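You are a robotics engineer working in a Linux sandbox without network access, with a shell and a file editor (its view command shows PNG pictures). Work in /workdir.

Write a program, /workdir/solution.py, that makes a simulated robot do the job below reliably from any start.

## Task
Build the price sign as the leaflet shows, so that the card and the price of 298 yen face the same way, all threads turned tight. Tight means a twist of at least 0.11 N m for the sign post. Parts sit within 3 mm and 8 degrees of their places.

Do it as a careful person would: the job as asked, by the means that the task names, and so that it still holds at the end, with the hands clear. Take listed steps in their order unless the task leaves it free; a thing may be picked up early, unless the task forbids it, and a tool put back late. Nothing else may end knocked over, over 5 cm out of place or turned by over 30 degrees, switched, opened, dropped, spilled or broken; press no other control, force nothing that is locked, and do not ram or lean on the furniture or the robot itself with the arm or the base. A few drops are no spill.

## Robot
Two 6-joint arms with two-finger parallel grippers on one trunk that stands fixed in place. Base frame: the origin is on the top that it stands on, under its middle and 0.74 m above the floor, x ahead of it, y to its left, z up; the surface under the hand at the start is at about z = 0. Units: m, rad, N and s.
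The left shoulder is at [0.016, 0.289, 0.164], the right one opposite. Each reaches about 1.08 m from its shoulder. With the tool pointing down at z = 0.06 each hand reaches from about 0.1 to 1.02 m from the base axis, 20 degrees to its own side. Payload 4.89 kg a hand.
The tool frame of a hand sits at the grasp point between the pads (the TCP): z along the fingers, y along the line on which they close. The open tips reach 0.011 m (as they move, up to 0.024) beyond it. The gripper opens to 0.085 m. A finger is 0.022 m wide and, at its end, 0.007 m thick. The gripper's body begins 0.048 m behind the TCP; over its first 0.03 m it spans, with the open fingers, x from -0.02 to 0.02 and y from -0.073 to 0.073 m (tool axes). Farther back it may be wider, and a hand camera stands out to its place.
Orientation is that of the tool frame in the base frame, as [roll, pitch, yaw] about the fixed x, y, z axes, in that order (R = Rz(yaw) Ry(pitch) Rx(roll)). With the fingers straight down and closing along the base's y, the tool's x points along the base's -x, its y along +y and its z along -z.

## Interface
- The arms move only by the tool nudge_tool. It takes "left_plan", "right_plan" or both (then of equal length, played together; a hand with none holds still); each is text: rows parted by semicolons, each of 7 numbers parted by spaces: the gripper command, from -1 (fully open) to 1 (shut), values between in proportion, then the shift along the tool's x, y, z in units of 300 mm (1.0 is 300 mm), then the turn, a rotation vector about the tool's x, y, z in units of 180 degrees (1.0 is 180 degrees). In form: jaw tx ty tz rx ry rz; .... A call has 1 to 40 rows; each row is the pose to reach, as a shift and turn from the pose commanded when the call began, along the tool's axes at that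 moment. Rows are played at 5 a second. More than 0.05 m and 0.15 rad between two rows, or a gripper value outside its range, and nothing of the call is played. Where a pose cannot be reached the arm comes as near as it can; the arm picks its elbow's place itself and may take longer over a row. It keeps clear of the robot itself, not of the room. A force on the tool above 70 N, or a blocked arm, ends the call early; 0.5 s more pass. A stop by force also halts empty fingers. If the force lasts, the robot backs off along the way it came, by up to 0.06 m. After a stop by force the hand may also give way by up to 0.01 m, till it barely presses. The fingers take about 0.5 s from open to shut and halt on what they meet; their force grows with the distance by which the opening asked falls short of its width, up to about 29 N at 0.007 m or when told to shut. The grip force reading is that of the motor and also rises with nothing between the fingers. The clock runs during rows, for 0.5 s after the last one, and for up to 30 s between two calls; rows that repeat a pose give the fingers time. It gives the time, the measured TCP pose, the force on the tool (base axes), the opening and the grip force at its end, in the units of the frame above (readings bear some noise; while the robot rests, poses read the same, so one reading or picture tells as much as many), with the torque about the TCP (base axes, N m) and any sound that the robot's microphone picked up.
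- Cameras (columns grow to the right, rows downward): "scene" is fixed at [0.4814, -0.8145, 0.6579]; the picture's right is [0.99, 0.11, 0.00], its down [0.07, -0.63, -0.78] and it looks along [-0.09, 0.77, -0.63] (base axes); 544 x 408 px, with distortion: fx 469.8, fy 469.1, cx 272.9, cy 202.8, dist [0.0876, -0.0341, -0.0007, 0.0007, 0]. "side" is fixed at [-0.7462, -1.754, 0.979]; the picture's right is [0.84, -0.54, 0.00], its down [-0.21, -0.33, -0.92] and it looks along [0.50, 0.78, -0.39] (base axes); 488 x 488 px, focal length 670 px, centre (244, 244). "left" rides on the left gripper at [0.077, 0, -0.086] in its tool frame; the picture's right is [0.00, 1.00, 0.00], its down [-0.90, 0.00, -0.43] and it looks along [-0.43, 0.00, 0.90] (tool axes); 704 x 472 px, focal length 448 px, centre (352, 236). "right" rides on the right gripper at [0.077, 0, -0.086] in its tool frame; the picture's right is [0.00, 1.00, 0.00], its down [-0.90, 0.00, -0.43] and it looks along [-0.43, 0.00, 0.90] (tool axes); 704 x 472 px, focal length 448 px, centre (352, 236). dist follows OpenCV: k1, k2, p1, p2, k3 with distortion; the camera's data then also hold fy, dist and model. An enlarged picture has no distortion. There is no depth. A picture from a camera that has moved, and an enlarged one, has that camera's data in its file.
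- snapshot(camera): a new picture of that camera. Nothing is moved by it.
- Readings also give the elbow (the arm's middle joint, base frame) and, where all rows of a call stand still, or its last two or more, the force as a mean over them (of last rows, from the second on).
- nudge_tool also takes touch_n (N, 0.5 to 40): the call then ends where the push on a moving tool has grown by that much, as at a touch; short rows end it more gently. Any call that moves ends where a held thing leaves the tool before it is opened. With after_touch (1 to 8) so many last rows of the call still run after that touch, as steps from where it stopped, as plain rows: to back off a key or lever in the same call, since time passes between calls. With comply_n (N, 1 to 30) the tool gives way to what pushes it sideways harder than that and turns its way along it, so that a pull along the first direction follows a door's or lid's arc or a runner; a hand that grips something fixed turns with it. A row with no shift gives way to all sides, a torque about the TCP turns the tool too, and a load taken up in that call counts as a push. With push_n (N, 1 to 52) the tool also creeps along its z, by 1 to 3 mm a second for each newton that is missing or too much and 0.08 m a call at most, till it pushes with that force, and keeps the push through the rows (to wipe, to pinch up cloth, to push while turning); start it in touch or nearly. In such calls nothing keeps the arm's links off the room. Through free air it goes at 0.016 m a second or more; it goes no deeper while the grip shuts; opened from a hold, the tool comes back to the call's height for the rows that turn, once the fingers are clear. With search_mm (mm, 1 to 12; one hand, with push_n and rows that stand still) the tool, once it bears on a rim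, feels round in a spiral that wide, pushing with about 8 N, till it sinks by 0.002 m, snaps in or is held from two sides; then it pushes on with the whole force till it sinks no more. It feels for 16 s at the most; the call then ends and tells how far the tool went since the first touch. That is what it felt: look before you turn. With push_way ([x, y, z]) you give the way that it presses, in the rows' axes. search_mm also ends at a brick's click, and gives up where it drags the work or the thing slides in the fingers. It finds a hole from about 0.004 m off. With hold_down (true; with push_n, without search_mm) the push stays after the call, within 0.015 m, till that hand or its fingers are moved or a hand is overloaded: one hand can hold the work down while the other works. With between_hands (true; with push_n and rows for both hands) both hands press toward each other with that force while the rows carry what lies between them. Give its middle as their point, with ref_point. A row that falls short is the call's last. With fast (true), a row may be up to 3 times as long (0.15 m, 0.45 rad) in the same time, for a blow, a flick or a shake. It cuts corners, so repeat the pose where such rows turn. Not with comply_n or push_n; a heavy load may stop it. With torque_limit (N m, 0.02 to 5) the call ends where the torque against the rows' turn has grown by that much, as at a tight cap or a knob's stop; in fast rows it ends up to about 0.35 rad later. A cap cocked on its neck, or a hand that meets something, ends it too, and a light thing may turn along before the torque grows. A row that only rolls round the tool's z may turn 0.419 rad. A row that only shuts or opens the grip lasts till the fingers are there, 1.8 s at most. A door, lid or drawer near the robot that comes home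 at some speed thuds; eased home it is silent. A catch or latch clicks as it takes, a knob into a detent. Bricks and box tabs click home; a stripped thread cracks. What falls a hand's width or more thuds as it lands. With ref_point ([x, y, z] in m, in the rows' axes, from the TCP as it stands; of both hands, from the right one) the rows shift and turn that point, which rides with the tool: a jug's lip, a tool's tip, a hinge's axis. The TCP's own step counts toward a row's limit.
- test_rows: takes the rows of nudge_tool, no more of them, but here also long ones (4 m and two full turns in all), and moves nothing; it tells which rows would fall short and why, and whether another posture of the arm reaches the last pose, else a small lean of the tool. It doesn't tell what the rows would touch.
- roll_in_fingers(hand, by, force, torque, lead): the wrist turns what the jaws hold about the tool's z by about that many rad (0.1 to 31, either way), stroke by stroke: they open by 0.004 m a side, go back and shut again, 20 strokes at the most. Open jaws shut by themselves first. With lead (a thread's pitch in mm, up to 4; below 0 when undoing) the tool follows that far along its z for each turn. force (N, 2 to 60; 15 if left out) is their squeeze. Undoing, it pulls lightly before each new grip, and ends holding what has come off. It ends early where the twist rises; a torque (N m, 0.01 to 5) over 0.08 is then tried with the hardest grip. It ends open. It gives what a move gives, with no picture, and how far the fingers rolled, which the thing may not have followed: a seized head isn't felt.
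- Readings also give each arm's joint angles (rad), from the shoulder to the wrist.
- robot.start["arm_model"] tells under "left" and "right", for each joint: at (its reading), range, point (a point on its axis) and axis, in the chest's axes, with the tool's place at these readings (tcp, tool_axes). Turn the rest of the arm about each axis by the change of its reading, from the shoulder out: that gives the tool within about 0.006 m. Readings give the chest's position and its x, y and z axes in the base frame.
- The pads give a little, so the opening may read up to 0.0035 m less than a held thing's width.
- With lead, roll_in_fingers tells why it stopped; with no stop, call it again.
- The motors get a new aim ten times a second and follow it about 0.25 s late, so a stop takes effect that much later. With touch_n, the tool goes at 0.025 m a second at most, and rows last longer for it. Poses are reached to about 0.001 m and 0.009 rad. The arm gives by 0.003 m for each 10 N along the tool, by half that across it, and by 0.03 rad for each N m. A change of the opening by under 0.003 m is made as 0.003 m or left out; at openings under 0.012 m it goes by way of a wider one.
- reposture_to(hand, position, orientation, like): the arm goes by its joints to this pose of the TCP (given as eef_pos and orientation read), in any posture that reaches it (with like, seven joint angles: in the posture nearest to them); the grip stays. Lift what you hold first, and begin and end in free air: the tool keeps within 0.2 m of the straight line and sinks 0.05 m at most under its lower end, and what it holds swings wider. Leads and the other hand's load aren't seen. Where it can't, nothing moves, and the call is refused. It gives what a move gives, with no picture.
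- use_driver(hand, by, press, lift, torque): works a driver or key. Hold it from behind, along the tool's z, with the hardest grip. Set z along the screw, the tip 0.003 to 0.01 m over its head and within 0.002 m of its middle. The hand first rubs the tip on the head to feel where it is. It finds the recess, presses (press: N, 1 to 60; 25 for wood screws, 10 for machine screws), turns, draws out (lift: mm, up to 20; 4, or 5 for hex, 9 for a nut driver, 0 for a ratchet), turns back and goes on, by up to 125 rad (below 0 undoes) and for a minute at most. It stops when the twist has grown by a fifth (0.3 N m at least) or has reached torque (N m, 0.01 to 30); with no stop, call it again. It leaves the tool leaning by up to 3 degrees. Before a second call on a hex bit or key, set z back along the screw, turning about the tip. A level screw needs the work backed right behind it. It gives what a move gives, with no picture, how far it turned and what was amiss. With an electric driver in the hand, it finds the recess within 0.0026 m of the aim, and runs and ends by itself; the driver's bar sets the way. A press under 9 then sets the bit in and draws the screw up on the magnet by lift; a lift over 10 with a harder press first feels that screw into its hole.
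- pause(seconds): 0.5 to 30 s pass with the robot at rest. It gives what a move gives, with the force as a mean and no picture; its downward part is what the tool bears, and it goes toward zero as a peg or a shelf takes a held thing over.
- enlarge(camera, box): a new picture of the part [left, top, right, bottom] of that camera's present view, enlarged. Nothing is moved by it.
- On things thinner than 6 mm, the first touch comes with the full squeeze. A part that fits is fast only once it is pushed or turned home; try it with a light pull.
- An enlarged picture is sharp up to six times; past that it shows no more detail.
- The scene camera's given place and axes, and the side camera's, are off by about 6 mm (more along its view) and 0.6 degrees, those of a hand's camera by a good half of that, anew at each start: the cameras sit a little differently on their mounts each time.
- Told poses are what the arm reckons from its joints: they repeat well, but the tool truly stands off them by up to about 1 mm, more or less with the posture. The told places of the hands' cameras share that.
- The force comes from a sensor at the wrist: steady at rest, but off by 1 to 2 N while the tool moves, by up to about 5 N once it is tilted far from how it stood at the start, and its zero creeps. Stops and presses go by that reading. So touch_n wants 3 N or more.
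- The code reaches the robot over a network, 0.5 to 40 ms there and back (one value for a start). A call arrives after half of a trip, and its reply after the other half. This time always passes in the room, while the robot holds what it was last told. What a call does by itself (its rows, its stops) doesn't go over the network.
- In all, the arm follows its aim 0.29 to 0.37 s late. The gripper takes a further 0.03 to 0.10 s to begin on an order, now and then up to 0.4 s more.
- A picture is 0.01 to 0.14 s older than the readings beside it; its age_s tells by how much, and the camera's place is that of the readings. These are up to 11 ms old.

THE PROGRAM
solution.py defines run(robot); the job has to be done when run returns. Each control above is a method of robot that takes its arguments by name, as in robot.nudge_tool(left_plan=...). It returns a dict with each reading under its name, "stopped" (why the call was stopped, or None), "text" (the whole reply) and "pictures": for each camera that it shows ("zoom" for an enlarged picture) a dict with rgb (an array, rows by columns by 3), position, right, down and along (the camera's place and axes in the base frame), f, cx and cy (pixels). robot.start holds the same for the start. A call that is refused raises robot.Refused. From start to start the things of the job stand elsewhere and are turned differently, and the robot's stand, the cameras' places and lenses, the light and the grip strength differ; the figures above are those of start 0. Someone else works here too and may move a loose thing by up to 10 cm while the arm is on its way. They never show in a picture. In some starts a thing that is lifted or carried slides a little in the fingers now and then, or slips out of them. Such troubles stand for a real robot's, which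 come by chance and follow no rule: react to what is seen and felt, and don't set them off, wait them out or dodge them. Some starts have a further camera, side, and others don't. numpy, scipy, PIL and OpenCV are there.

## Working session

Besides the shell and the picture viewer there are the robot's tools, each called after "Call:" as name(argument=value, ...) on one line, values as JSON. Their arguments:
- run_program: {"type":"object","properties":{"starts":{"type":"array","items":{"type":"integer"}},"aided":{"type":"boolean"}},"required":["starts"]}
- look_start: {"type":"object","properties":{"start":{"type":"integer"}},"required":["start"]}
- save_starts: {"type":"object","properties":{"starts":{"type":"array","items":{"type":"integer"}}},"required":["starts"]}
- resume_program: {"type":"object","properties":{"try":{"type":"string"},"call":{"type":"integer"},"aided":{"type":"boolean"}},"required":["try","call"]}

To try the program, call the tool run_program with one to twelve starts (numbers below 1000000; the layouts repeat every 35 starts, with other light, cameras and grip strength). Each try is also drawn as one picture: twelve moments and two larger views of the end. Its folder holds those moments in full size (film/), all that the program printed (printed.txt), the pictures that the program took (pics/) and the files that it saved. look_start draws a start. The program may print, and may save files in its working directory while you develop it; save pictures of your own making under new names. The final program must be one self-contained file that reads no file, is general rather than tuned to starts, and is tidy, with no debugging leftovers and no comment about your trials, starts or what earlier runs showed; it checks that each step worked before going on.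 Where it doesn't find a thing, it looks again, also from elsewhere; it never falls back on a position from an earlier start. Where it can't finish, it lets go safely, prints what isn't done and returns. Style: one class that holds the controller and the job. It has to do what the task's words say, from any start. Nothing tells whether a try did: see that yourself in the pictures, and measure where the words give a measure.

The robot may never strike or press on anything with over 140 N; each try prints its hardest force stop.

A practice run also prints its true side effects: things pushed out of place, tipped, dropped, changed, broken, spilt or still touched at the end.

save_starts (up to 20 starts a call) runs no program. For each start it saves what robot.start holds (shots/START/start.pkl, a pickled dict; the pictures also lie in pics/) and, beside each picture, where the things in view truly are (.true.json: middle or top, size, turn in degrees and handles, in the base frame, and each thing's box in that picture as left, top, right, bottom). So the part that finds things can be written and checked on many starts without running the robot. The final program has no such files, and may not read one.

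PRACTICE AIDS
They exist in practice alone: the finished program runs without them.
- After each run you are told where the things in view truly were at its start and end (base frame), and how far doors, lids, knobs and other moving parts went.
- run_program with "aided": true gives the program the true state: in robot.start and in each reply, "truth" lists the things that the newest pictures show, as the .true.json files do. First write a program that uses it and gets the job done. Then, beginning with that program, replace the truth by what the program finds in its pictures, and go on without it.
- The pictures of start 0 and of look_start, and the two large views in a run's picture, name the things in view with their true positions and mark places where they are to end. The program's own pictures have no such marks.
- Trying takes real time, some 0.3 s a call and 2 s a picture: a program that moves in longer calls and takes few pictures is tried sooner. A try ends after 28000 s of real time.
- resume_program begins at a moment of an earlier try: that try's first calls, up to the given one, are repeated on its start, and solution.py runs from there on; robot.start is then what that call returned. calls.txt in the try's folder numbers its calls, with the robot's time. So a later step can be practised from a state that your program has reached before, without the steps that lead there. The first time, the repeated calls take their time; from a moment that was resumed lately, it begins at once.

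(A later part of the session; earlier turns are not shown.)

```bash
cd /workdir/dev; cat p4_find.py
```

```text
    # ------------------------------------------------------------------ finding things

    def shows(self, view, tint):
        """For each pixel of the picture, whether it has this colour."""
        if not view.masks:
            colours = cv2.GaussianBlur(view.rgb, (0, 0), 0.7) / self.greys[view.hand]
            sparse = colours[::4, ::4]
            greys = sparse[(sparse.min(2) > 0.5) & (np.ptp(sparse, axis=2) < 0.08)]
            colours /= np.median(greys) if len(greys) else 1.0
            measures = np.dstack([self.tint(colours, "red"), self.tint(colours, "yellow"), colours.mean(2)])
            view.masks = {name: cv2.inRange(measures, *limits) for name, limits in COLOURS.items()}
        return view.masks[tint].astype(np.float32) / 255

    def colour_map(self, views, tint, xs, ys, height, things):
        """For each cell of a level grid, the share of the pictures in which it has this colour."""
        grid = np.stack([*np.meshgrid(xs, ys), np.full((len(ys), len(xs)), height)], -1)
        coarse, votes, voters = grid[2::4, 2::4], 0.01, 0.1
        for view in views:
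            seen = self.in_sight(view, coarse.reshape(-1, 3), things).reshape(coarse.shape[:2])
            seen = cv2.resize(seen.astype(np.float32), grid.shape[1::-1]) > 0.99
            pixels = self.project(view, grid).clip(-9, 999).astype(np.float32)
            votes = votes + seen * cv2.remap(self.shows(view, tint), pixels, None, cv2.INTER_LINEAR)
            voters = voters + seen
        return (votes / voters).astype(np.float32)

    def candidates(self, views, kind, cue, rest, area, things):
        """Poses in the area at which a patch of colour has the shape of this piece of the thing, with their scores."""
        tint, _, first = cue
        middle = moved(rest, first).mean(0)
        pieces = [moved(rest, corners) - middle for name, is_body, corners in looks(kind, rest) if name == tint and is_body or corners is first]
        pieces = [corners for corners in pieces if corners[:, 2].min() < 0.005]
        xs, ys = (np.arange(low, high, CELL) for low, high in zip(*area))
        colour = self.colour_map(views, tint, xs, ys, middle[2], things)
        radius = np.hypot(*np.vstack(pieces)[:, :2].T).max()
        size, count = int(radius / CELL) + 6, 1 if kind in ROUND_KINDS and stands(rest) else 12 + int(radius / 0.002)
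        best, yaws = np.full(colour.shape, -1.0), np.zeros(colour.shape)
        for yaw in np.linspace(-np.pi, 0, count, endpoint=False):
            inside = np.zeros((2 * size + 1,) * 2, np.float32)
            for corners in pieces:
                cells = moved(turn(z=yaw), corners)[:, :2] / CELL + size
                cv2.fillConvexPoly(inside, cv2.convexHull(np.round(cells * 16).astype(np.int32)), 1.0, shift=4)
            around = cv2.dilate(inside, np.ones((9, 9))) - cv2.dilate(inside, np.ones((3, 3)))
            score = cv2.filter2D(colour, -1, inside / inside.sum() - 1.3 * around / around.sum(), borderType=0)
            yaws[score > best], best = yaw, np.maximum(best, score)
        peaks = np.argwhere((best >= cv2.dilate(best, np.ones((11, 11)))) & (best > max(0.12, best.max() / 3)))
        for row, column in sorted(peaks, key=lambda cell: -best[tuple(cell)]):
            centre = np.array([[xs[column], ys[row], middle[2]]])
            if all(self.distance_to(thing, centre)[0] > 0.003 for thing in things):
                yield flat(*centre[0, :2], 0, yaws[row, column]) @ shift(*-middle[:2]) @ rest, best[row, column]

    def search(self, views, kind, rest, area=TABLE, but=None, most=14):
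        """The fits of those things of this kind in the area that are not known yet, the surest first."""
        known, found = [thing for thing in self.things if but is None or but not in (thing, thing.holder)], []
        cues = looks(kind, rest)[:2 if kind == "tube" else 1]
        for pose, score in chain(*(islice(self.candidates(views, kind, cue, rest, area, known), most) for cue in cues)):
            shown = [view for view in views if self.in_sight(view, moved(pose, cues[0][2]), []).any()]
            fit = self.locate_on_table(shown, kind, pose, 0.008, 0.006 if kind in ROUND_KINDS else 0.012, but)
            fit.score, outline = score, moved(fit.pose, self.corners(kind))
            base = np.array([[*outline.mean(0)[:2], outline[:, 2].min() + 0.003]])
            is_free = not stands(rest) or all(self.distance_to(thing, base)[0] > 0 for thing in known)
            if fit.count > 20 and is_free and all(apart(fit.pose, other.pose) > 0.015 for other in found):
                found.append(fit)
        return sorted(found, key=lambda fit: -fit.share - fit.score / 2)

    # ------------------------------------------------------------------ looking about

    def vantages(self, hand, points, facing, before=(), but=None):
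        """Rated poses of the tool from which the hand sees the points, unlike the views before; the best first."""
        options, middle = [], points.mean(0)
        for lean, azimuth, distance in product((0.1, 0.45, 0.75, 1.0), ROUND, (0.32, 0.42, 0.52)):
            ray = moved(turn(z=azimuth) @ turn(y=lean), UP)
            eye = middle + distance * ray
            tool = flat(*eye, azimuth + np.pi) @ turn(y=0.3 - lean) @ DOWN @ shift(*-CAMERA[:3, 3])
            if self.body_gap(hand, tool, FULL_OPENING) < 0.015:
                continue
            arm = self.arm_shape(hand, tool)
            spheres = np.vstack([self.hand_shape(tool, FULL_OPENING), arm.far, arm.middle])
            if (spheres[:, 2] - spheres[:, 3]).min() > self.headroom and self.room_gap(spheres) > 0.04:
                view = self.view_from(hand, tool, self.aim[OTHER[hand]], FULL_OPENING)
                rating = 3 * self.in_sight(view, points, [thing for thing in self.things if thing is not but]).mean() + min(ray @ facing, 0.75) - distance
                rating -= 0.1 * apart(tool, self.aim[hand]) + 0.6 * any(np.linalg.norm(self.camera(view)[:3, 3] - eye) < 0.12 for view in before)
                options.append(Record(rating=rating, hand=hand, tool=tool))
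        return sorted(options, key=lambda option: -option.rating)

    def go_and_look(self, points, facing=UP, before=(), but=None):
        """Brings the better placed of the empty hands to where it sees the points, and tells which."""
        options = []
        for hand, bearing in product([hand for hand in HANDS if not self.held[hand]], PARKS):
            with self.supposing():
                self.suppose_parked(hand, bearing)
                options += [(option.rating + 0.1 * (hand == self.busy) + 0.1 * bearing, hand, bearing, option.tool)
                            for option in self.vantages(hand, points, facing, before, but)[:4]]
        for _, hand, bearing, tool in sorted(options, key=lambda option: -option[0]):
            self.set_opening(hand, FULL_OPENING)
            with self.supposing():
                self.suppose_parked(hand, bearing)
                if not self.way_to(hand, tool):
                    continue
            self.make_way(hand, bearing)
            self.travel(hand, tool)
            return hand
        raise Trouble("no hand gets a view of the place")

    def more_views(self, views, near):
        """Adds views of the table, one at a time: of the places least seen so far, from that point outward."""
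        spots = np.array([(x, y, 0.015) for x in np.arange(-0.13, 0.6, 0.03) for y in np.arange(-0.62, 0.6, 0.03)])
        bases = np.array([ARM_BASE, ARM_BASE * MIRROR["left"], (0, 0, 0)])
        free = np.linalg.norm((spots[:, None] - bases)[..., :2], axis=2).min(1) > 0.095
        spots = spots[np.all([free] + [self.distance_to(thing, spots) > 0.01 for thing in self.things], 0)]
        cost = np.linalg.norm((spots - near)[:, :2], axis=1)
        for _ in range(10):
            seen = sum(self.in_sight(view, spots, self.things) * 1.0 for view in views)
            spot = spots[np.argmin(cost + 0.35 * seen)]
            patch = np.linalg.norm(spots - spot, axis=1) < 0.07
            cost[patch] += 0.2
            views.append(self.picture(self.go_and_look(spots[patch], UP, views)))
            yield

    def add(self, kind, pose, holder=None, entry=0.0):
        """Notes a thing; a part that comes on a holder has its home there."""
        seat = holder and inverse(holder.pose) @ pose
        home = holder and Record(holder=holder, seat=seat, entry=entry)
        self.things.append(Record(kind=kind, name=kind, pose=pose, holder=holder, seat=seat, home=home, grip=None, pinch=None))
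        return self.things[-1]

    def place(self, thing, pose):
        """Notes where a thing is now, and with it what it holds."""
        thing.pose = pose
        for part in self.things:
            if part.holder is thing:
                part.pose = pose @ part.seat
        if thing.holder:
            thing.seat = inverse(thing.holder.pose) @ pose
            if thing.home and thing.home.holder is thing.holder and stands(pose):
                thing.home.seat = thing.seat

    def look_down(self, hand):
        """Pictures of the hand's half of the table from above; they also tell how its camera sits."""
        views, fingers, side = [], [], MIRROR[hand][1]
        for x, y, yaw in SURVEY:
            self.travel(hand, flat(x, y * side, 0.52, yaw * side) @ turn(y=CAMERA_TILT) @ DOWN @ shift(*-CAMERA[:3, 3]))
            views.append(self.picture(hand))
            fingers += [self.picture(hand, window) for window in FINGER_WINDOWS if len(views) < 3]
        if not self.calibrate(hand, views + fingers):
            raise Trouble(f"the {hand} camera does not show its fingers as it should")
        self.park(hand)
        return views

    def on_pegs(self, views):
        """The fits of those posts on the peg block that are not known yet, the surest first."""
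        seats = [self.the("peg block").pose @ shift(x, 0, 0.012) for x in PEGS]
        fits = [self.locate_on_table(views, "post", seat, 0.002, 0.004) for seat in seats
                if all(apart(seat, thing.pose) > 0.02 for thing in self.things if thing.kind == "post")]
        return sorted((fit for fit in fits if fit.count > 20), key=lambda fit: -fit.share)

    def survey(self):
        """Finds everything on the table and reads the tiles and the card."""
        for hand in HANDS:
            self.go(hand, self.at_height(self.aim[hand], 0.4))
        self.park("left")
        views, found = self.look_down("right") + self.look_down("left"), {}
        for kind, count in STOCK.items():
            for _ in range(count):
                for _ in chain([None], self.more_views(views, np.array([0.3, 0, 0]))):
                    fits = self.on_pegs(views) if kind == "post" else self.search(views, kind, np.eye(4))
                    if fits and fits[0].share > (0.4 if kind == "leaflet" else SURE):
                        break
                else:
                    raise Trouble(f"a {kind} is nowhere to be seen")
                found[kind] = self.add(kind, fits[0].pose, found["peg block"] if kind == "post" else None, 0.014)
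        self.sign, self.headroom = found["foot"], 0.12
        tiles = [self.add("tile", found["tile rack"].pose @ shift(x, 0, 0.006), found["tile rack"], 0.014) for x in RACK_SLOTS]
        self.read(tiles)
        self.read([self.add("card", found["card rack"].pose @ shift(z=0.006), found["card rack"], 0.014)])
        for tile, index in zip(tiles, linear_sum_assignment([-self.likeness(tile.print) for tile in tiles])[1]):
            tile.name = f"tile {MARKS[index]}"

    def read(self, parts):
        """Looks at flat parts that stand in a row, or at one that lies, till it is known which way each faces."""
        unread, before = list(parts), []
        for _ in range(6):
            points = np.vstack([moved(part.pose, PRINTS[part.kind][::4, ::4].reshape(-1, 3)) for part in unread])
            before.append(self.close_up(self.go_and_look(points, -unread[0].pose[:3, 1], before), points))
            unread = [part for part in unread if not self.read_face(before[-1], part)]
            if not unread:
                return
        raise Trouble(f"the print on the {parts[0].kind} cannot be read")

    def read_face(self, view, part):
        """Notes the print on the face that the picture shows and turns the part's pose to match; tells whether that settles it."""
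        fit = self.locate([view], part.kind, part.pose, (0.002, 0.001, 0.0005, 0.01, 0.005, 0.01), 0.003, part)
        face = moved(fit.pose, PRINTS[part.kind])
        if (self.in_sight(view, face.reshape(-1, 3), self.standing_near(part.pose, part)).mean() < 0.85
                or moved(inverse(part.pose), self.camera(view)[:3, 3])[1] > 0):
            return False
        green = self.colours(view, self.project(view, face))[..., 1]
        part.print = np.clip(3 - 4 * green / np.percentile(green, 85), 0, 1)
        if part.print.mean() < 0.04:
            self.place(part, part.pose @ turn(z=np.pi))
            return not part.holder
        if part.kind == "tile" and part.print[:12].mean() < 0.04 and self.likeness(part.print).max() < 0.5:
            self.place(part, part.pose @ shift(z=0.056) @ turn(y=np.pi))
            return True
        return part.kind == "card" or self.likeness(part.print).max() > 0.7

    @staticmethod
    def likeness(face):
        """How well the print on a tile's face agrees with each of the marks."""
        sample = cv2.resize(face[2:30, 4:21].astype(np.float32), GLYPHS.shape[:0:-1], interpolation=cv2.INTER_AREA)
        return np.nan_to_num(np.corrcoef(sample.ravel(), GLYPHS.reshape(len(MARKS), -1))[0, 1:])

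    def confirm(self, views, holder):
        """Tells whether the pictures show the holder and its load about where they were, and notes just where."""
        fit = self.locate_with_load(views, holder, (0.002, 0.002, 0, 0, 0, 0.02), 0.005)
        if fit.share > 0.5 and fit.worst > 0.3 and fit.doubt[:2].max() < 0.001:
            self.place(holder, fit.pose)
            return True
        return False

    def track(self, views, holder):
        """Tells whether the pictures show the holder, where it was or at a new place."""
        last = holder.pose
        if self.confirm(views, holder):
            return True
        for fit in self.search(views, holder.kind, np.eye(4), (last[:2, 3] - 0.28, last[:2, 3] + 0.28), holder)[:3]:
            self.place(holder, fit.pose @ turn(z=np.pi * (fit.pose[:3, 0] @ last[:3, 0] < 0)))
            if self.confirm(views, holder):
                return True
        self.place(holder, last)
        return False

    def seek_holder(self, holder, views):
        for _ in chain([None], self.more_views(views, holder.pose[:3, 3].copy())):
            if views and self.track(views, holder):
                return
        raise Trouble(f"the {holder.name} is nowhere to be seen")

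    def is_supported(self, thing, pose):
        """Whether the thing would rest on something at this pose, without cutting into it."""
        points = moved(pose, np.vstack([piece for *_, piece in LOOKS_LYING[thing.kind]]))
        gap = min(points[:, 2].min(), *(self.distance_to(other, points).min() for other in self.things if other is not thing))
        return abs(gap) < 0.003

    def sightings(self, views, thing, places, radius):
        """Fits of a lost part: at these places, or near where it was, standing or fallen over; each with its holder."""
        for place in places:
            for rise in np.arange(0, place.entry + 0.004, 0.008):
                fit = self.locate_seated(views, thing, shift(z=rise) @ self.pose_of(place))
                fit.holder, fit.rating = place.holder, fit.share + 0.05 - rise
                yield fit
        area = np.clip(thing.pose[:2, 3] + [[-radius], [radius]], *TABLE)
        rests = [np.eye(4)] * (thing.kind != "card") + [turn(z=yaw) @ rest for rest in FALLEN.get(thing.kind, ()) for yaw in (0, np.pi)]
        for rest, level in product(rests, (0, 0.011, 0.02)):
            for level_fit in self.search(views, thing.kind, shift(z=level) @ rest, area, thing, 4 if stands(rest) else 2):
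                fits = [level_fit]
                if not stands(rest) and len(views) > 1:
                    fits.append(self.locate_on_table(views, thing.kind, level_fit.pose, 0.005, 0.008, thing, 0.005))
                for fit in fits:
                    fit.holder, fit.rating = None, fit.share - 0.06 * (fit is not level_fit) + min(level_fit.score - 0.3, 0)
                    if self.is_supported(thing, fit.pose):
                        yield fit

    def seek(self, thing, places=()):
        """Finds a part that is not where it was thought to be, and makes sure of it from a second side."""
        views, checked = [], []
        places = [place for place in places if apart(self.pose_of(place), thing.pose) < 0.25]
        for holder in [place.holder for place in places]:
            self.seek_holder(holder, views)
        explorer = self.more_views(views, thing.pose[:3, 3].copy())
        for _ in range(12):
            fits = [fit for fit in self.sightings(views, thing, places, 0.15 + 0.04 * len(views)) if fit.count > 25] if views else []
            fit = max(fits, key=lambda fit: fit.rating, default=None)
            if fit and fit.rating > 0.35:
                points = moved(fit.pose, self.corners(thing.kind))
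                witnesses = sum(self.in_sight(view, points, self.standing_near(fit.pose, thing)).mean() > 0.5 for view in views)
                if fit.rating > (SURE if witnesses > 1 else 0.75) and (witnesses > 1 or stands(fit.pose)):
                    thing.holder = fit.holder
                    return self.place(thing, fit.pose)
                if sum(np.linalg.norm(points.mean(0) - spot) < 0.04 for spot in checked) < 2:
                    checked.append(points.mean(0))
                    views.append(self.picture(self.go_and_look(points + 0.003 * UP, UP, views, thing)))
                    continue
            next(explorer, None)
        raise Trouble(f"the {thing.name} is nowhere to be seen")
```

```bash
cd /workdir/dev; cat p5_job.py
```

```text
    # ------------------------------------------------------------------ taking

    def look_at_part(self, hand, part):
        """Measures anew where the part stands; tells whether it is about where it was thought to be."""
        views, holder = [self.picture(hand)], part.holder
        if holder:
            fit = self.locate_on_table(views, holder.kind, holder.pose, 0.002, 0.004, holder)
            if fit.count > 40 and fit.share < 0.25:
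                return False
            if fit.count > 40 and fit.share > 0.7:
                self.place(holder, fit.pose)
        if holder and part.kind in LEANING:
            fit = self.locate_seated(views, part, part.pose)
        else:
            fit = self.locate_on_table(views, part.kind, part.pose, 0.002, 0.005, part)
        if fit.share > SURE:
            self.place(part, fit.pose)
        return fit.share > SURE

    def find_again(self, part, places):
        """Seeks a part that is lost; a tile that is out of its slot may face any way now."""
        self.seek(part, places + [part.home] * bool(part.home))
        if part.kind == "tile" and not part.holder:
            self.read([part])

    def approach(self, part, target):
        """Brings a hand just over the part and looks at it on the way; begins anew if it is not there any more."""
        for _ in range(5):
            way = self.choose_grasp(part, target)
            if way is None:
                raise Trouble(f"no hand gets at the {part.name}")
            hand = way.hand
            self.misses.append(way.tool)
            self.make_way(hand, way.park)
            self.set_opening(hand, way.pinch.opening)
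            self.travel(hand, self.stand_off(way.tool))
            if self.look_at_part(hand, part):
                grasp = part.pose @ inverse(way.grip)
                self.follow(hand, self.through([self.aim[hand], self.stand_off(grasp), shift(z=0.03) @ grasp], 0.03))
                if self.look_at_part(hand, part):
                    return way
                self.go(hand, self.stand_off(grasp))
            self.find_again(part, [])
        raise Trouble(f"the {part.name} is never where it was seen")

    def take(self, part, target):
        """Lifts the part; tells with which hand, and whether that grip can mount it."""
        way = self.approach(part, target)
        hand, grasp = way.hand, part.pose @ inverse(way.grip)
        self.play(hand, self.line(self.aim[hand], grasp, 0.005) + [grasp], touch_n=8)
        if self.tool(hand)[2, 3] > grasp[2, 3] + 0.0025:
            raise Trouble(f"the fingers met something on their way to the {part.name}")
        self.move_fingers(hand, 0)
        self.held[hand], part.holder, part.pinch = part, None, way.pinch
        part.grip = self.squared(inverse(self.tool(hand)) @ part.pose, part)
        self.check_hold(hand)
        self.go(hand, shift(z=0.03) @ grasp, 0.012)
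        self.check_hold(hand)
        self.misses.clear()
        return hand, way.direct

    @staticmethod
    def squared(grip, part):
        """The grip as the pads make it: the part midway between them and flush with them."""
        frame = grip @ part.pinch.frame
        side = np.array([0, 1.0 if part.kind in ROUND_KINDS else np.sign(frame[1, 1]), 0])
        axis = unit(frame[:3, 2] * [1, 0, 1])
        square = shift(frame[0, 3], 0, frame[2, 3])
        square[:3, :3] = np.c_[np.cross(side, axis), side, axis]
        return square @ inverse(part.pinch.frame)

    def has_hold(self, hand):
        return abs(self.opening(hand) - self.held[hand].pinch.width) < 0.003 + 0.02 * self.held[hand].pinch.width

    def check_hold(self, hand):
        if not self.has_hold(hand):
            raise Trouble(f"the {self.held[hand].name} is not between the fingers")

    def find_load(self, view, hand):
        """The best fit of a held part that may have slid down or swung between the pads, with the grip that it shows."""
        part, tool, is_own = self.held[hand], self.tool(hand), view.hand == hand
        frame, fits = part.pinch.frame, []
        may_swing = part.kind in (*RAILS, "post") or not is_own or not part.pinch.mounts
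        freedom = 0.0002 if is_own and part.pinch.mounts else 0.003, 0.0004, 0.004, 0.004, 0.04 if may_swing else 0.002, 0.003
        guesses = [(drop, 0) for drop in np.arange(-0.005, 0.04, 0.005)] + [(0, 0.15 * k) for k in (-3, -2, -1, 1, 2, 3) if may_swing]
        for drop, swing in guesses:
            guess = shift(z=-drop) @ tool @ part.grip @ frame @ turn(y=swing) @ inverse(frame)
            fit = self.locate([view], part.kind, guess, freedom, 0.009 if swing else 0.0035, part, frame)
            fit.grip, fit.rating = self.squared(inverse(tool) @ fit.pose, part), fit.share - 2 * abs(drop) - 0.1 * abs(swing)
            fits.append(fit)
        return max(fits, key=lambda fit: fit.rating * (fit.count > 12))

    def look_at_load(self, view, hand):
        """Notes a slide or swing of the held part that its hand's own camera shows; tells whether that camera can tell."""
        part = self.held[hand]
        self.check_hold(hand)
        if part.kind == "card":
            return False
        fit, coarse = self.find_load(view, hand), 2 if part.kind in RAILS else 1
        change = inverse(part.grip) @ fit.grip
        if fit.share > SURE and (abs(change[2, 3]) > 0.0025 * coarse or np.linalg.norm(rotation_vector(change)) > 0.04 * coarse):
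            part.grip, part.pose = fit.grip, fit.pose
        return fit.share > 0.65 and part.kind not in RAILS and part.pinch.mounts and abs(part.grip[2, 2]) > 0.85

    def second_look(self, hand, place, final):
        """Measures the held part from the side with the other hand's camera, against what it is to go on."""
        part, other = self.held[hand], OTHER[hand]
        outline = self.corners(part.kind)
        points = np.vstack([moved(part.pose, outline[outline[:, 2] < 0.02] * 1.05),
                            moved(shift(z=place.entry + 0.001) @ final, outline[outline[:, 2] == 0])])
        options = [option for side in (1, -1) for option in self.vantages(other, points, side * self.aim[hand][:3, 1])]
        self.set_opening(other, FULL_OPENING)
        poses = next(filter(None, (self.way_to(other, option.tool) for option in sorted(options, key=lambda option: -option.rating)[:6])), None)
        if poses is None:
            return
        self.follow(other, poses)
        view = self.picture(other)
        fit = self.locate_with_load([view], place.holder, (0.002, 0.002, 0.001, 0, 0, 0.005), 0.004)
        if fit.share > 0.4:
            view.tool = place.holder.pose @ inverse(fit.pose) @ view.tool
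        fit = self.find_load(view, hand)
        if fit.share > 0.5:
            part.grip, part.pose = fit.grip, fit.pose
        self.park(other)

    # ------------------------------------------------------------------ putting in place

    def lookout(self, hand, goal, entry):
        """The tool's pose for a look at the goal: over it, or beside it if the held part would hide it."""
        part = self.held[hand]
        over = shift(z=entry + 0.05) @ goal @ inverse(part.grip)
        if part.kind not in RAILS:
            return over
        ahead = unit(over[:3, 0] * [1, 1, 0])
        return max((shift(*0.04 * ahead + side * over[:3, 1] + 0.01 * UP) @ over for side in (0.09, -0.09)),
                   key=lambda tool: min(self.travel_gaps(hand, tool)[:2]))

    def find_holder(self, hand, holder, views):
        """Looks for a holder that does not show as it should: from either side with the same hand, then with the other."""
        start = self.aim[hand]
        for side in (0.08, -0.08):
            if poses := self.way_to(hand, shift(*side * start[:3, 1] + 0.06 * UP) @ start):
                self.follow(hand, poses)
                views.append(self.picture(hand))
            if self.track(views, holder):
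                return
        self.seek_holder(holder, views)
        self.make_way(hand, PARKS[0])

    def hover(self, hand, place, from_the_side):
        """Brings the held part over its place, wherever that is now, and measures both; gives the part's goal."""
        part, holder, is_found = self.held[hand], place.holder, False
        for _ in range(4):
            angle, gap = self.placing(hand, part, part, holder.pose @ place.seat, TURNS[part.kind])
            if gap < -0.004:
                raise Trouble(f"the {part.name} sits too far askew in the fingers")
            seat, grip = place.seat @ turn(z=angle), part.grip
            self.travel(hand, self.lookout(hand, holder.pose @ seat, place.entry))
            view = self.picture(hand)
            is_plain = self.look_at_load(view, hand)
            if not self.confirm([view], holder) and not is_found:
                self.find_holder(hand, holder, [view])
                is_found = True
                continue
            goal = holder.pose @ seat
            if part.kind == "flag":
                goal = self.on_card(view, goal)
            if from_the_side or not is_plain:
                self.go(hand, shift(z=place.entry + 0.04) @ goal @ inverse(part.grip) if part.kind in RAILS else self.aim[hand], 0.02)
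                self.second_look(hand, place, goal)
            if np.linalg.norm(rotation_vector(inverse(grip) @ part.grip)) < 0.06:
                return goal
        raise Trouble(f"the {part.name} does not get over its place")

    def on_card(self, view, goal):
        """The flag's goal moved onto the card's top edge, as the card leans in its slot."""
        card = self.the("card")
        fit = self.locate_seated([view], card, card.pose)
        edge = moved(inverse(goal) @ fit.pose @ turn(x=fit.lean), [0, 0, 0.09])
        return goal @ shift(y=edge[1] * (fit.share > 0.5))

    def height_over(self, hand, goal):
        return (self.tool(hand) @ self.held[hand].grip)[2, 3] - goal[2, 3]

    def lower(self, hand, goal, force):
        """Lowers the held part, slowly where it may meet something, till it bears; tells how far above the goal."""
        way, drops = self.height_over(hand, goal) + 0.007, [0.0]
        while drops[-1] < way:
            drops.append(drops[-1] + (0.005 if 0.008 < drops[-1] < way - 0.02 else 0.002))
        self.play(hand, [shift(z=-min(drop, way)) @ self.aim[hand] for drop in drops[1:] + [way]], touch_n=force)
        self.check_hold(hand)
        return self.height_over(hand, goal)

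    def feel_in(self, hand):
        """Pushes the held part down on the rim that it bears on and feels round for the opening."""
        self.play(hand, [self.aim[hand]] * 3, push_n=8, search_mm=4, push_way=(-UP @ self.aim[hand][:3, :3]).tolist())
        self.aim[hand] = self.tool(hand)
        self.check_hold(hand)

    def insert(self, hand, goal, entry):
        """Feels the held part into its seat; tells whether it bears there."""
        part = self.held[hand]
        least, most = BEARING.get(part.kind, (-0.005, 0.005))
        mouth = shift(z=entry + 0.006) @ goal @ inverse(part.grip)
        self.go(hand, shift(z=0.025) @ mouth, 0.02)
        if not self.play(hand, self.line(self.aim[hand], mouth, 0.005), touch_n=5):
            self.play(hand, [shift(*(mouth - self.tool(hand))[:3, 3]) @ self.aim[hand]] * 2)
            self.lower(hand, goal, 5)
        if self.height_over(hand, goal) > max(most, entry - 0.005):
            self.feel_in(hand)
        if self.height_over(hand, goal) > (most if part.kind == "post" else 0.002):
            self.lower(hand, goal, 10)
        if self.height_over(hand, goal) > most and part.kind not in RAILS:
            self.look_at_load(self.picture(hand), hand)
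        height = self.height_over(hand, goal)
        if not least < height < most:
            self.go(hand, shift(z=entry + 0.03 - height) @ self.aim[hand], 0.01)
        return least < height < most

    def put(self, hand, place):
        """Carries the held part to a place and puts it in by sight and touch; gives its pose there."""
        for attempt in range(3):
            goal = self.hover(hand, place, attempt > 0)
            if self.insert(hand, goal, place.entry):
                return goal
        raise Trouble(f"the {self.held[hand].name} does not go into its place")

    def let_go(self, hand, pose, holder=None):
        """Opens the fingers and draws back from the part, which stays at this pose."""
        part, self.held[hand] = self.held[hand], None
        part.holder = holder
        self.place(part, pose)
        self.move_fingers(hand, min(part.pinch.width + 0.014, part.pinch.opening))
        self.go(hand, self.aim[hand] @ shift(z=-0.06), 0.02)

    def set_aside(self, hand, target):
        """Stands the held part in a slot or on the table, to take it anew."""
        part = self.held[hand]
        was_fallen = not stands(part.pose)
        self.look_at_load(self.picture(hand), hand)
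        place = self.stopover(hand, target, 1) or self.stopover(hand, None, 1)
        if place is None:
            raise Trouble(f"there is no room to set the {part.name} down")
        if place.holder:
            part.home = place
            self.let_go(hand, self.put(hand, place), place.holder)
            return self.read([part]) if was_fallen else None
        self.travel(hand, shift(z=0.05) @ place.seat @ inverse(part.grip))
        self.look_at_load(self.picture(hand), hand)
        self.go(hand, shift(z=0.01) @ place.seat @ inverse(part.grip), 0.02)
        self.lower(hand, place.seat, 4)
        self.let_go(hand, place.seat)

    # ------------------------------------------------------------------ screwing a post on

    def run_down(self, hand):
        """Rolls the post's rod between the fingers till its thread is snug."""
        for _ in range(4):
            reply = self.robot.roll_in_fingers(hand=hand, by=12.0, force=20, torque=0.09, lead=1.25)
            self.reading = reply
            self.aim[hand] = self.tool(hand)
            self.set_opening(hand, self.opening(hand))
            if reply["stopped"]:
                return
        raise Trouble("the post's thread does not take")

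    def sleeve_grip(self, post):
        """The hand, its park for the other arm and its pose on the post's thick sleeve that leave most room to turn."""
        def rating(option):
            hand, bearing, tool = option
            poses = [self.about(post, -angle) @ tool @ shift(z=-back) for angle in (0, 0.3, 0.6) for back in (0, 0.03, 0.07)]
            gap = min(self.work_gap(hand, pose, 0.045, self.park_pose(OTHER[hand], bearing), post) for pose in poses)
            return min(gap, 0.012) + 0.002 * (hand == self.busy) + 0.001 * bearing - 0.003 * np.abs(rotation_vector(inverse(tool) @ self.aim[hand])[2])
        centre = shift(*post.pose[:3, 3] + 0.026 * UP)
        tools = [centre @ turn(z=yaw) @ turn(y=-0.66) @ DOWN @ shift(0.004, 0, -PINCH_DEPTH) for yaw in np.arange(24) * np.pi / 12]
        return max(product(HANDS, PARKS, tools), key=rating)

    @staticmethod
    def about(post, angle):
        return shift(*post.pose[:3, 3]) @ turn(z=angle) @ shift(*-post.pose[:3, 3])

    def twist(self, hand, post):
        """The torque that the post puts on the hand, about the post's axis."""
        lever = self.tool(hand)[:3, 3] - post.pose[:3, 3]
        return self.reading[hand + "_torque"][2] + np.cross(lever, self.force(hand))[2]

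    def mean_twist(self, hand, post, count):
        twists = [self.twist(hand, post)]
        for _ in range(count - 1):
            self.reading = self.robot.pause(seconds=0.5)
            twists.append(self.twist(hand, post))
        return np.mean(twists)

    def tighten(self, post):
        """Turns the post by its sleeve, which gives the fingers more hold than the rod, to the firm end of its thread."""
        for stroke in range(4):
            hand, bearing, tool = self.sleeve_grip(post)
            self.make_way(hand, bearing)
            self.set_opening(hand, 0.045)
            self.travel(hand, tool @ shift(z=-0.07))
            self.go(hand, tool @ shift(z=-0.03), 0.02)
            if self.play(hand, self.line(self.aim[hand], tool, 0.005) + [tool], touch_n=8):
                raise Trouble("the fingers met something on their way to the post's sleeve")
            zero, twists = self.mean_twist(hand, post, 6), [0.0]
            self.move_fingers(hand, 0)
            for angle in np.linspace(0.033, 0.6, 18):
                self.play(hand, [self.about(post, -angle) @ tool] * 3)
                twists.append(self.mean_twist(hand, post, 2) - zero)
                if min(twists[-2:]) > FIRM:
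                    break
            self.move_fingers(hand, 0.045)
            self.go(hand, self.aim[hand] @ shift(z=-0.07), 0.02)
            if min(twists[-2:]) > FIRM or stroke and np.mean(twists[-6:]) > TIGHT:
                return
        raise Trouble("the post does not get tight")

    # ------------------------------------------------------------------ the job

    def is_home(self, part, place):
        off = inverse(place.seat) @ part.seat if part.holder is place.holder else shift(1)
        return np.abs(off[:3, 3]).max() < 0.003 and off[2, 2] > np.cos(0.1)

    def check_seat(self, hand, part):
        """Looks whether the part that was let go still sits where it was put."""
        fit = self.locate_seated([self.picture(hand)], part, part.pose)
        if fit.share < 0.4 or np.abs((fit.pose - part.pose)[:3, 3]).max() > 0.003:
            raise Trouble(f"the {part.name} did not stay in its place")

    def straighten(self, hand, tool):
        """The card has play in its slot: pinches the flag at the tool's pose, over the slot, till the card stands upright."""
        card = self.the("card")
        for _ in range(3):
            fit = self.locate_seated([self.picture(hand)], card, card.pose)
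            if fit.share < 0.5 or abs(fit.lean) < 0.02:
                return
            self.set_opening(hand, 0.03)
            self.go(hand, tool @ shift(z=-0.05))
            self.go(hand, tool, 0.01)
            for opening in (0, 0.008, 0.026):
                self.move_fingers(hand, opening)
            self.go(hand, tool @ shift(z=-0.06), 0.02)

    def try_mounting(self, part, target):
        for _ in range(6):
            hand, direct = self.take(part, target)
            if direct:
                break
            self.set_aside(hand, target)
        else:
            raise Trouble(f"no grip on the {part.name} suits its place")
        goal = self.put(hand, target)
        if part.kind == "post":
            self.run_down(hand)
        if part.kind == "flag":
            lean = shift(*(self.pose_of(target) - goal)[:3, 3])
            goal = lean @ goal
            self.go(hand, lean @ self.aim[hand], 0.002)
        tool = self.aim[hand]
        self.let_go(hand, goal, self.sign)
        self.check_seat(hand, part)
        if part.kind == "flag":
            self.straighten(hand, tool)

    def free_hands(self, target):
        """After a mishap: puts down what is still held and draws the hands back."""
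        for hand in HANDS:
            part = self.held[hand]
            if part:
                self.play(hand, [self.aim[hand]] * 3)
                if self.has_hold(hand):
                    return self.set_aside(hand, target)
                self.held[hand], part.pose = None, self.at_height(part.pose, 0)
                self.move_fingers(hand, part.pinch.opening)
            if self.aim[hand][2, 3] < 0.25:
                self.go(hand, self.aim[hand] @ shift(z=-0.05), 0.02)

    def mount(self, name, x, height, entry):
        """One step of the leaflet, tried anew after each mishap."""
        seat = shift(x, 0, height)
        target = Record(holder=self.sign, seat=seat, entry=entry)
        loose = [thing for thing in self.things if thing.name == name and thing.holder is not self.sign]
        part = min(loose, key=lambda thing: apart(thing.pose, self.sign.pose @ seat))
        for attempt in range(7):
            try:
                if attempt:
                    self.free_hands(target)
                    self.find_again(part, [target])
                if not self.is_home(part, target):
                    self.try_mounting(part, target)
                break
            except Trouble as trouble:
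                print(f"{trouble}; looking again")
        else:
            raise Trouble(f"the {name} could not be mounted")
        if name == "post":
            self.tighten(part)

    def build(self):
        self.survey()
        for step in STEPS:
            self.mount(*step)
        for hand in HANDS:
            self.park(hand)
```

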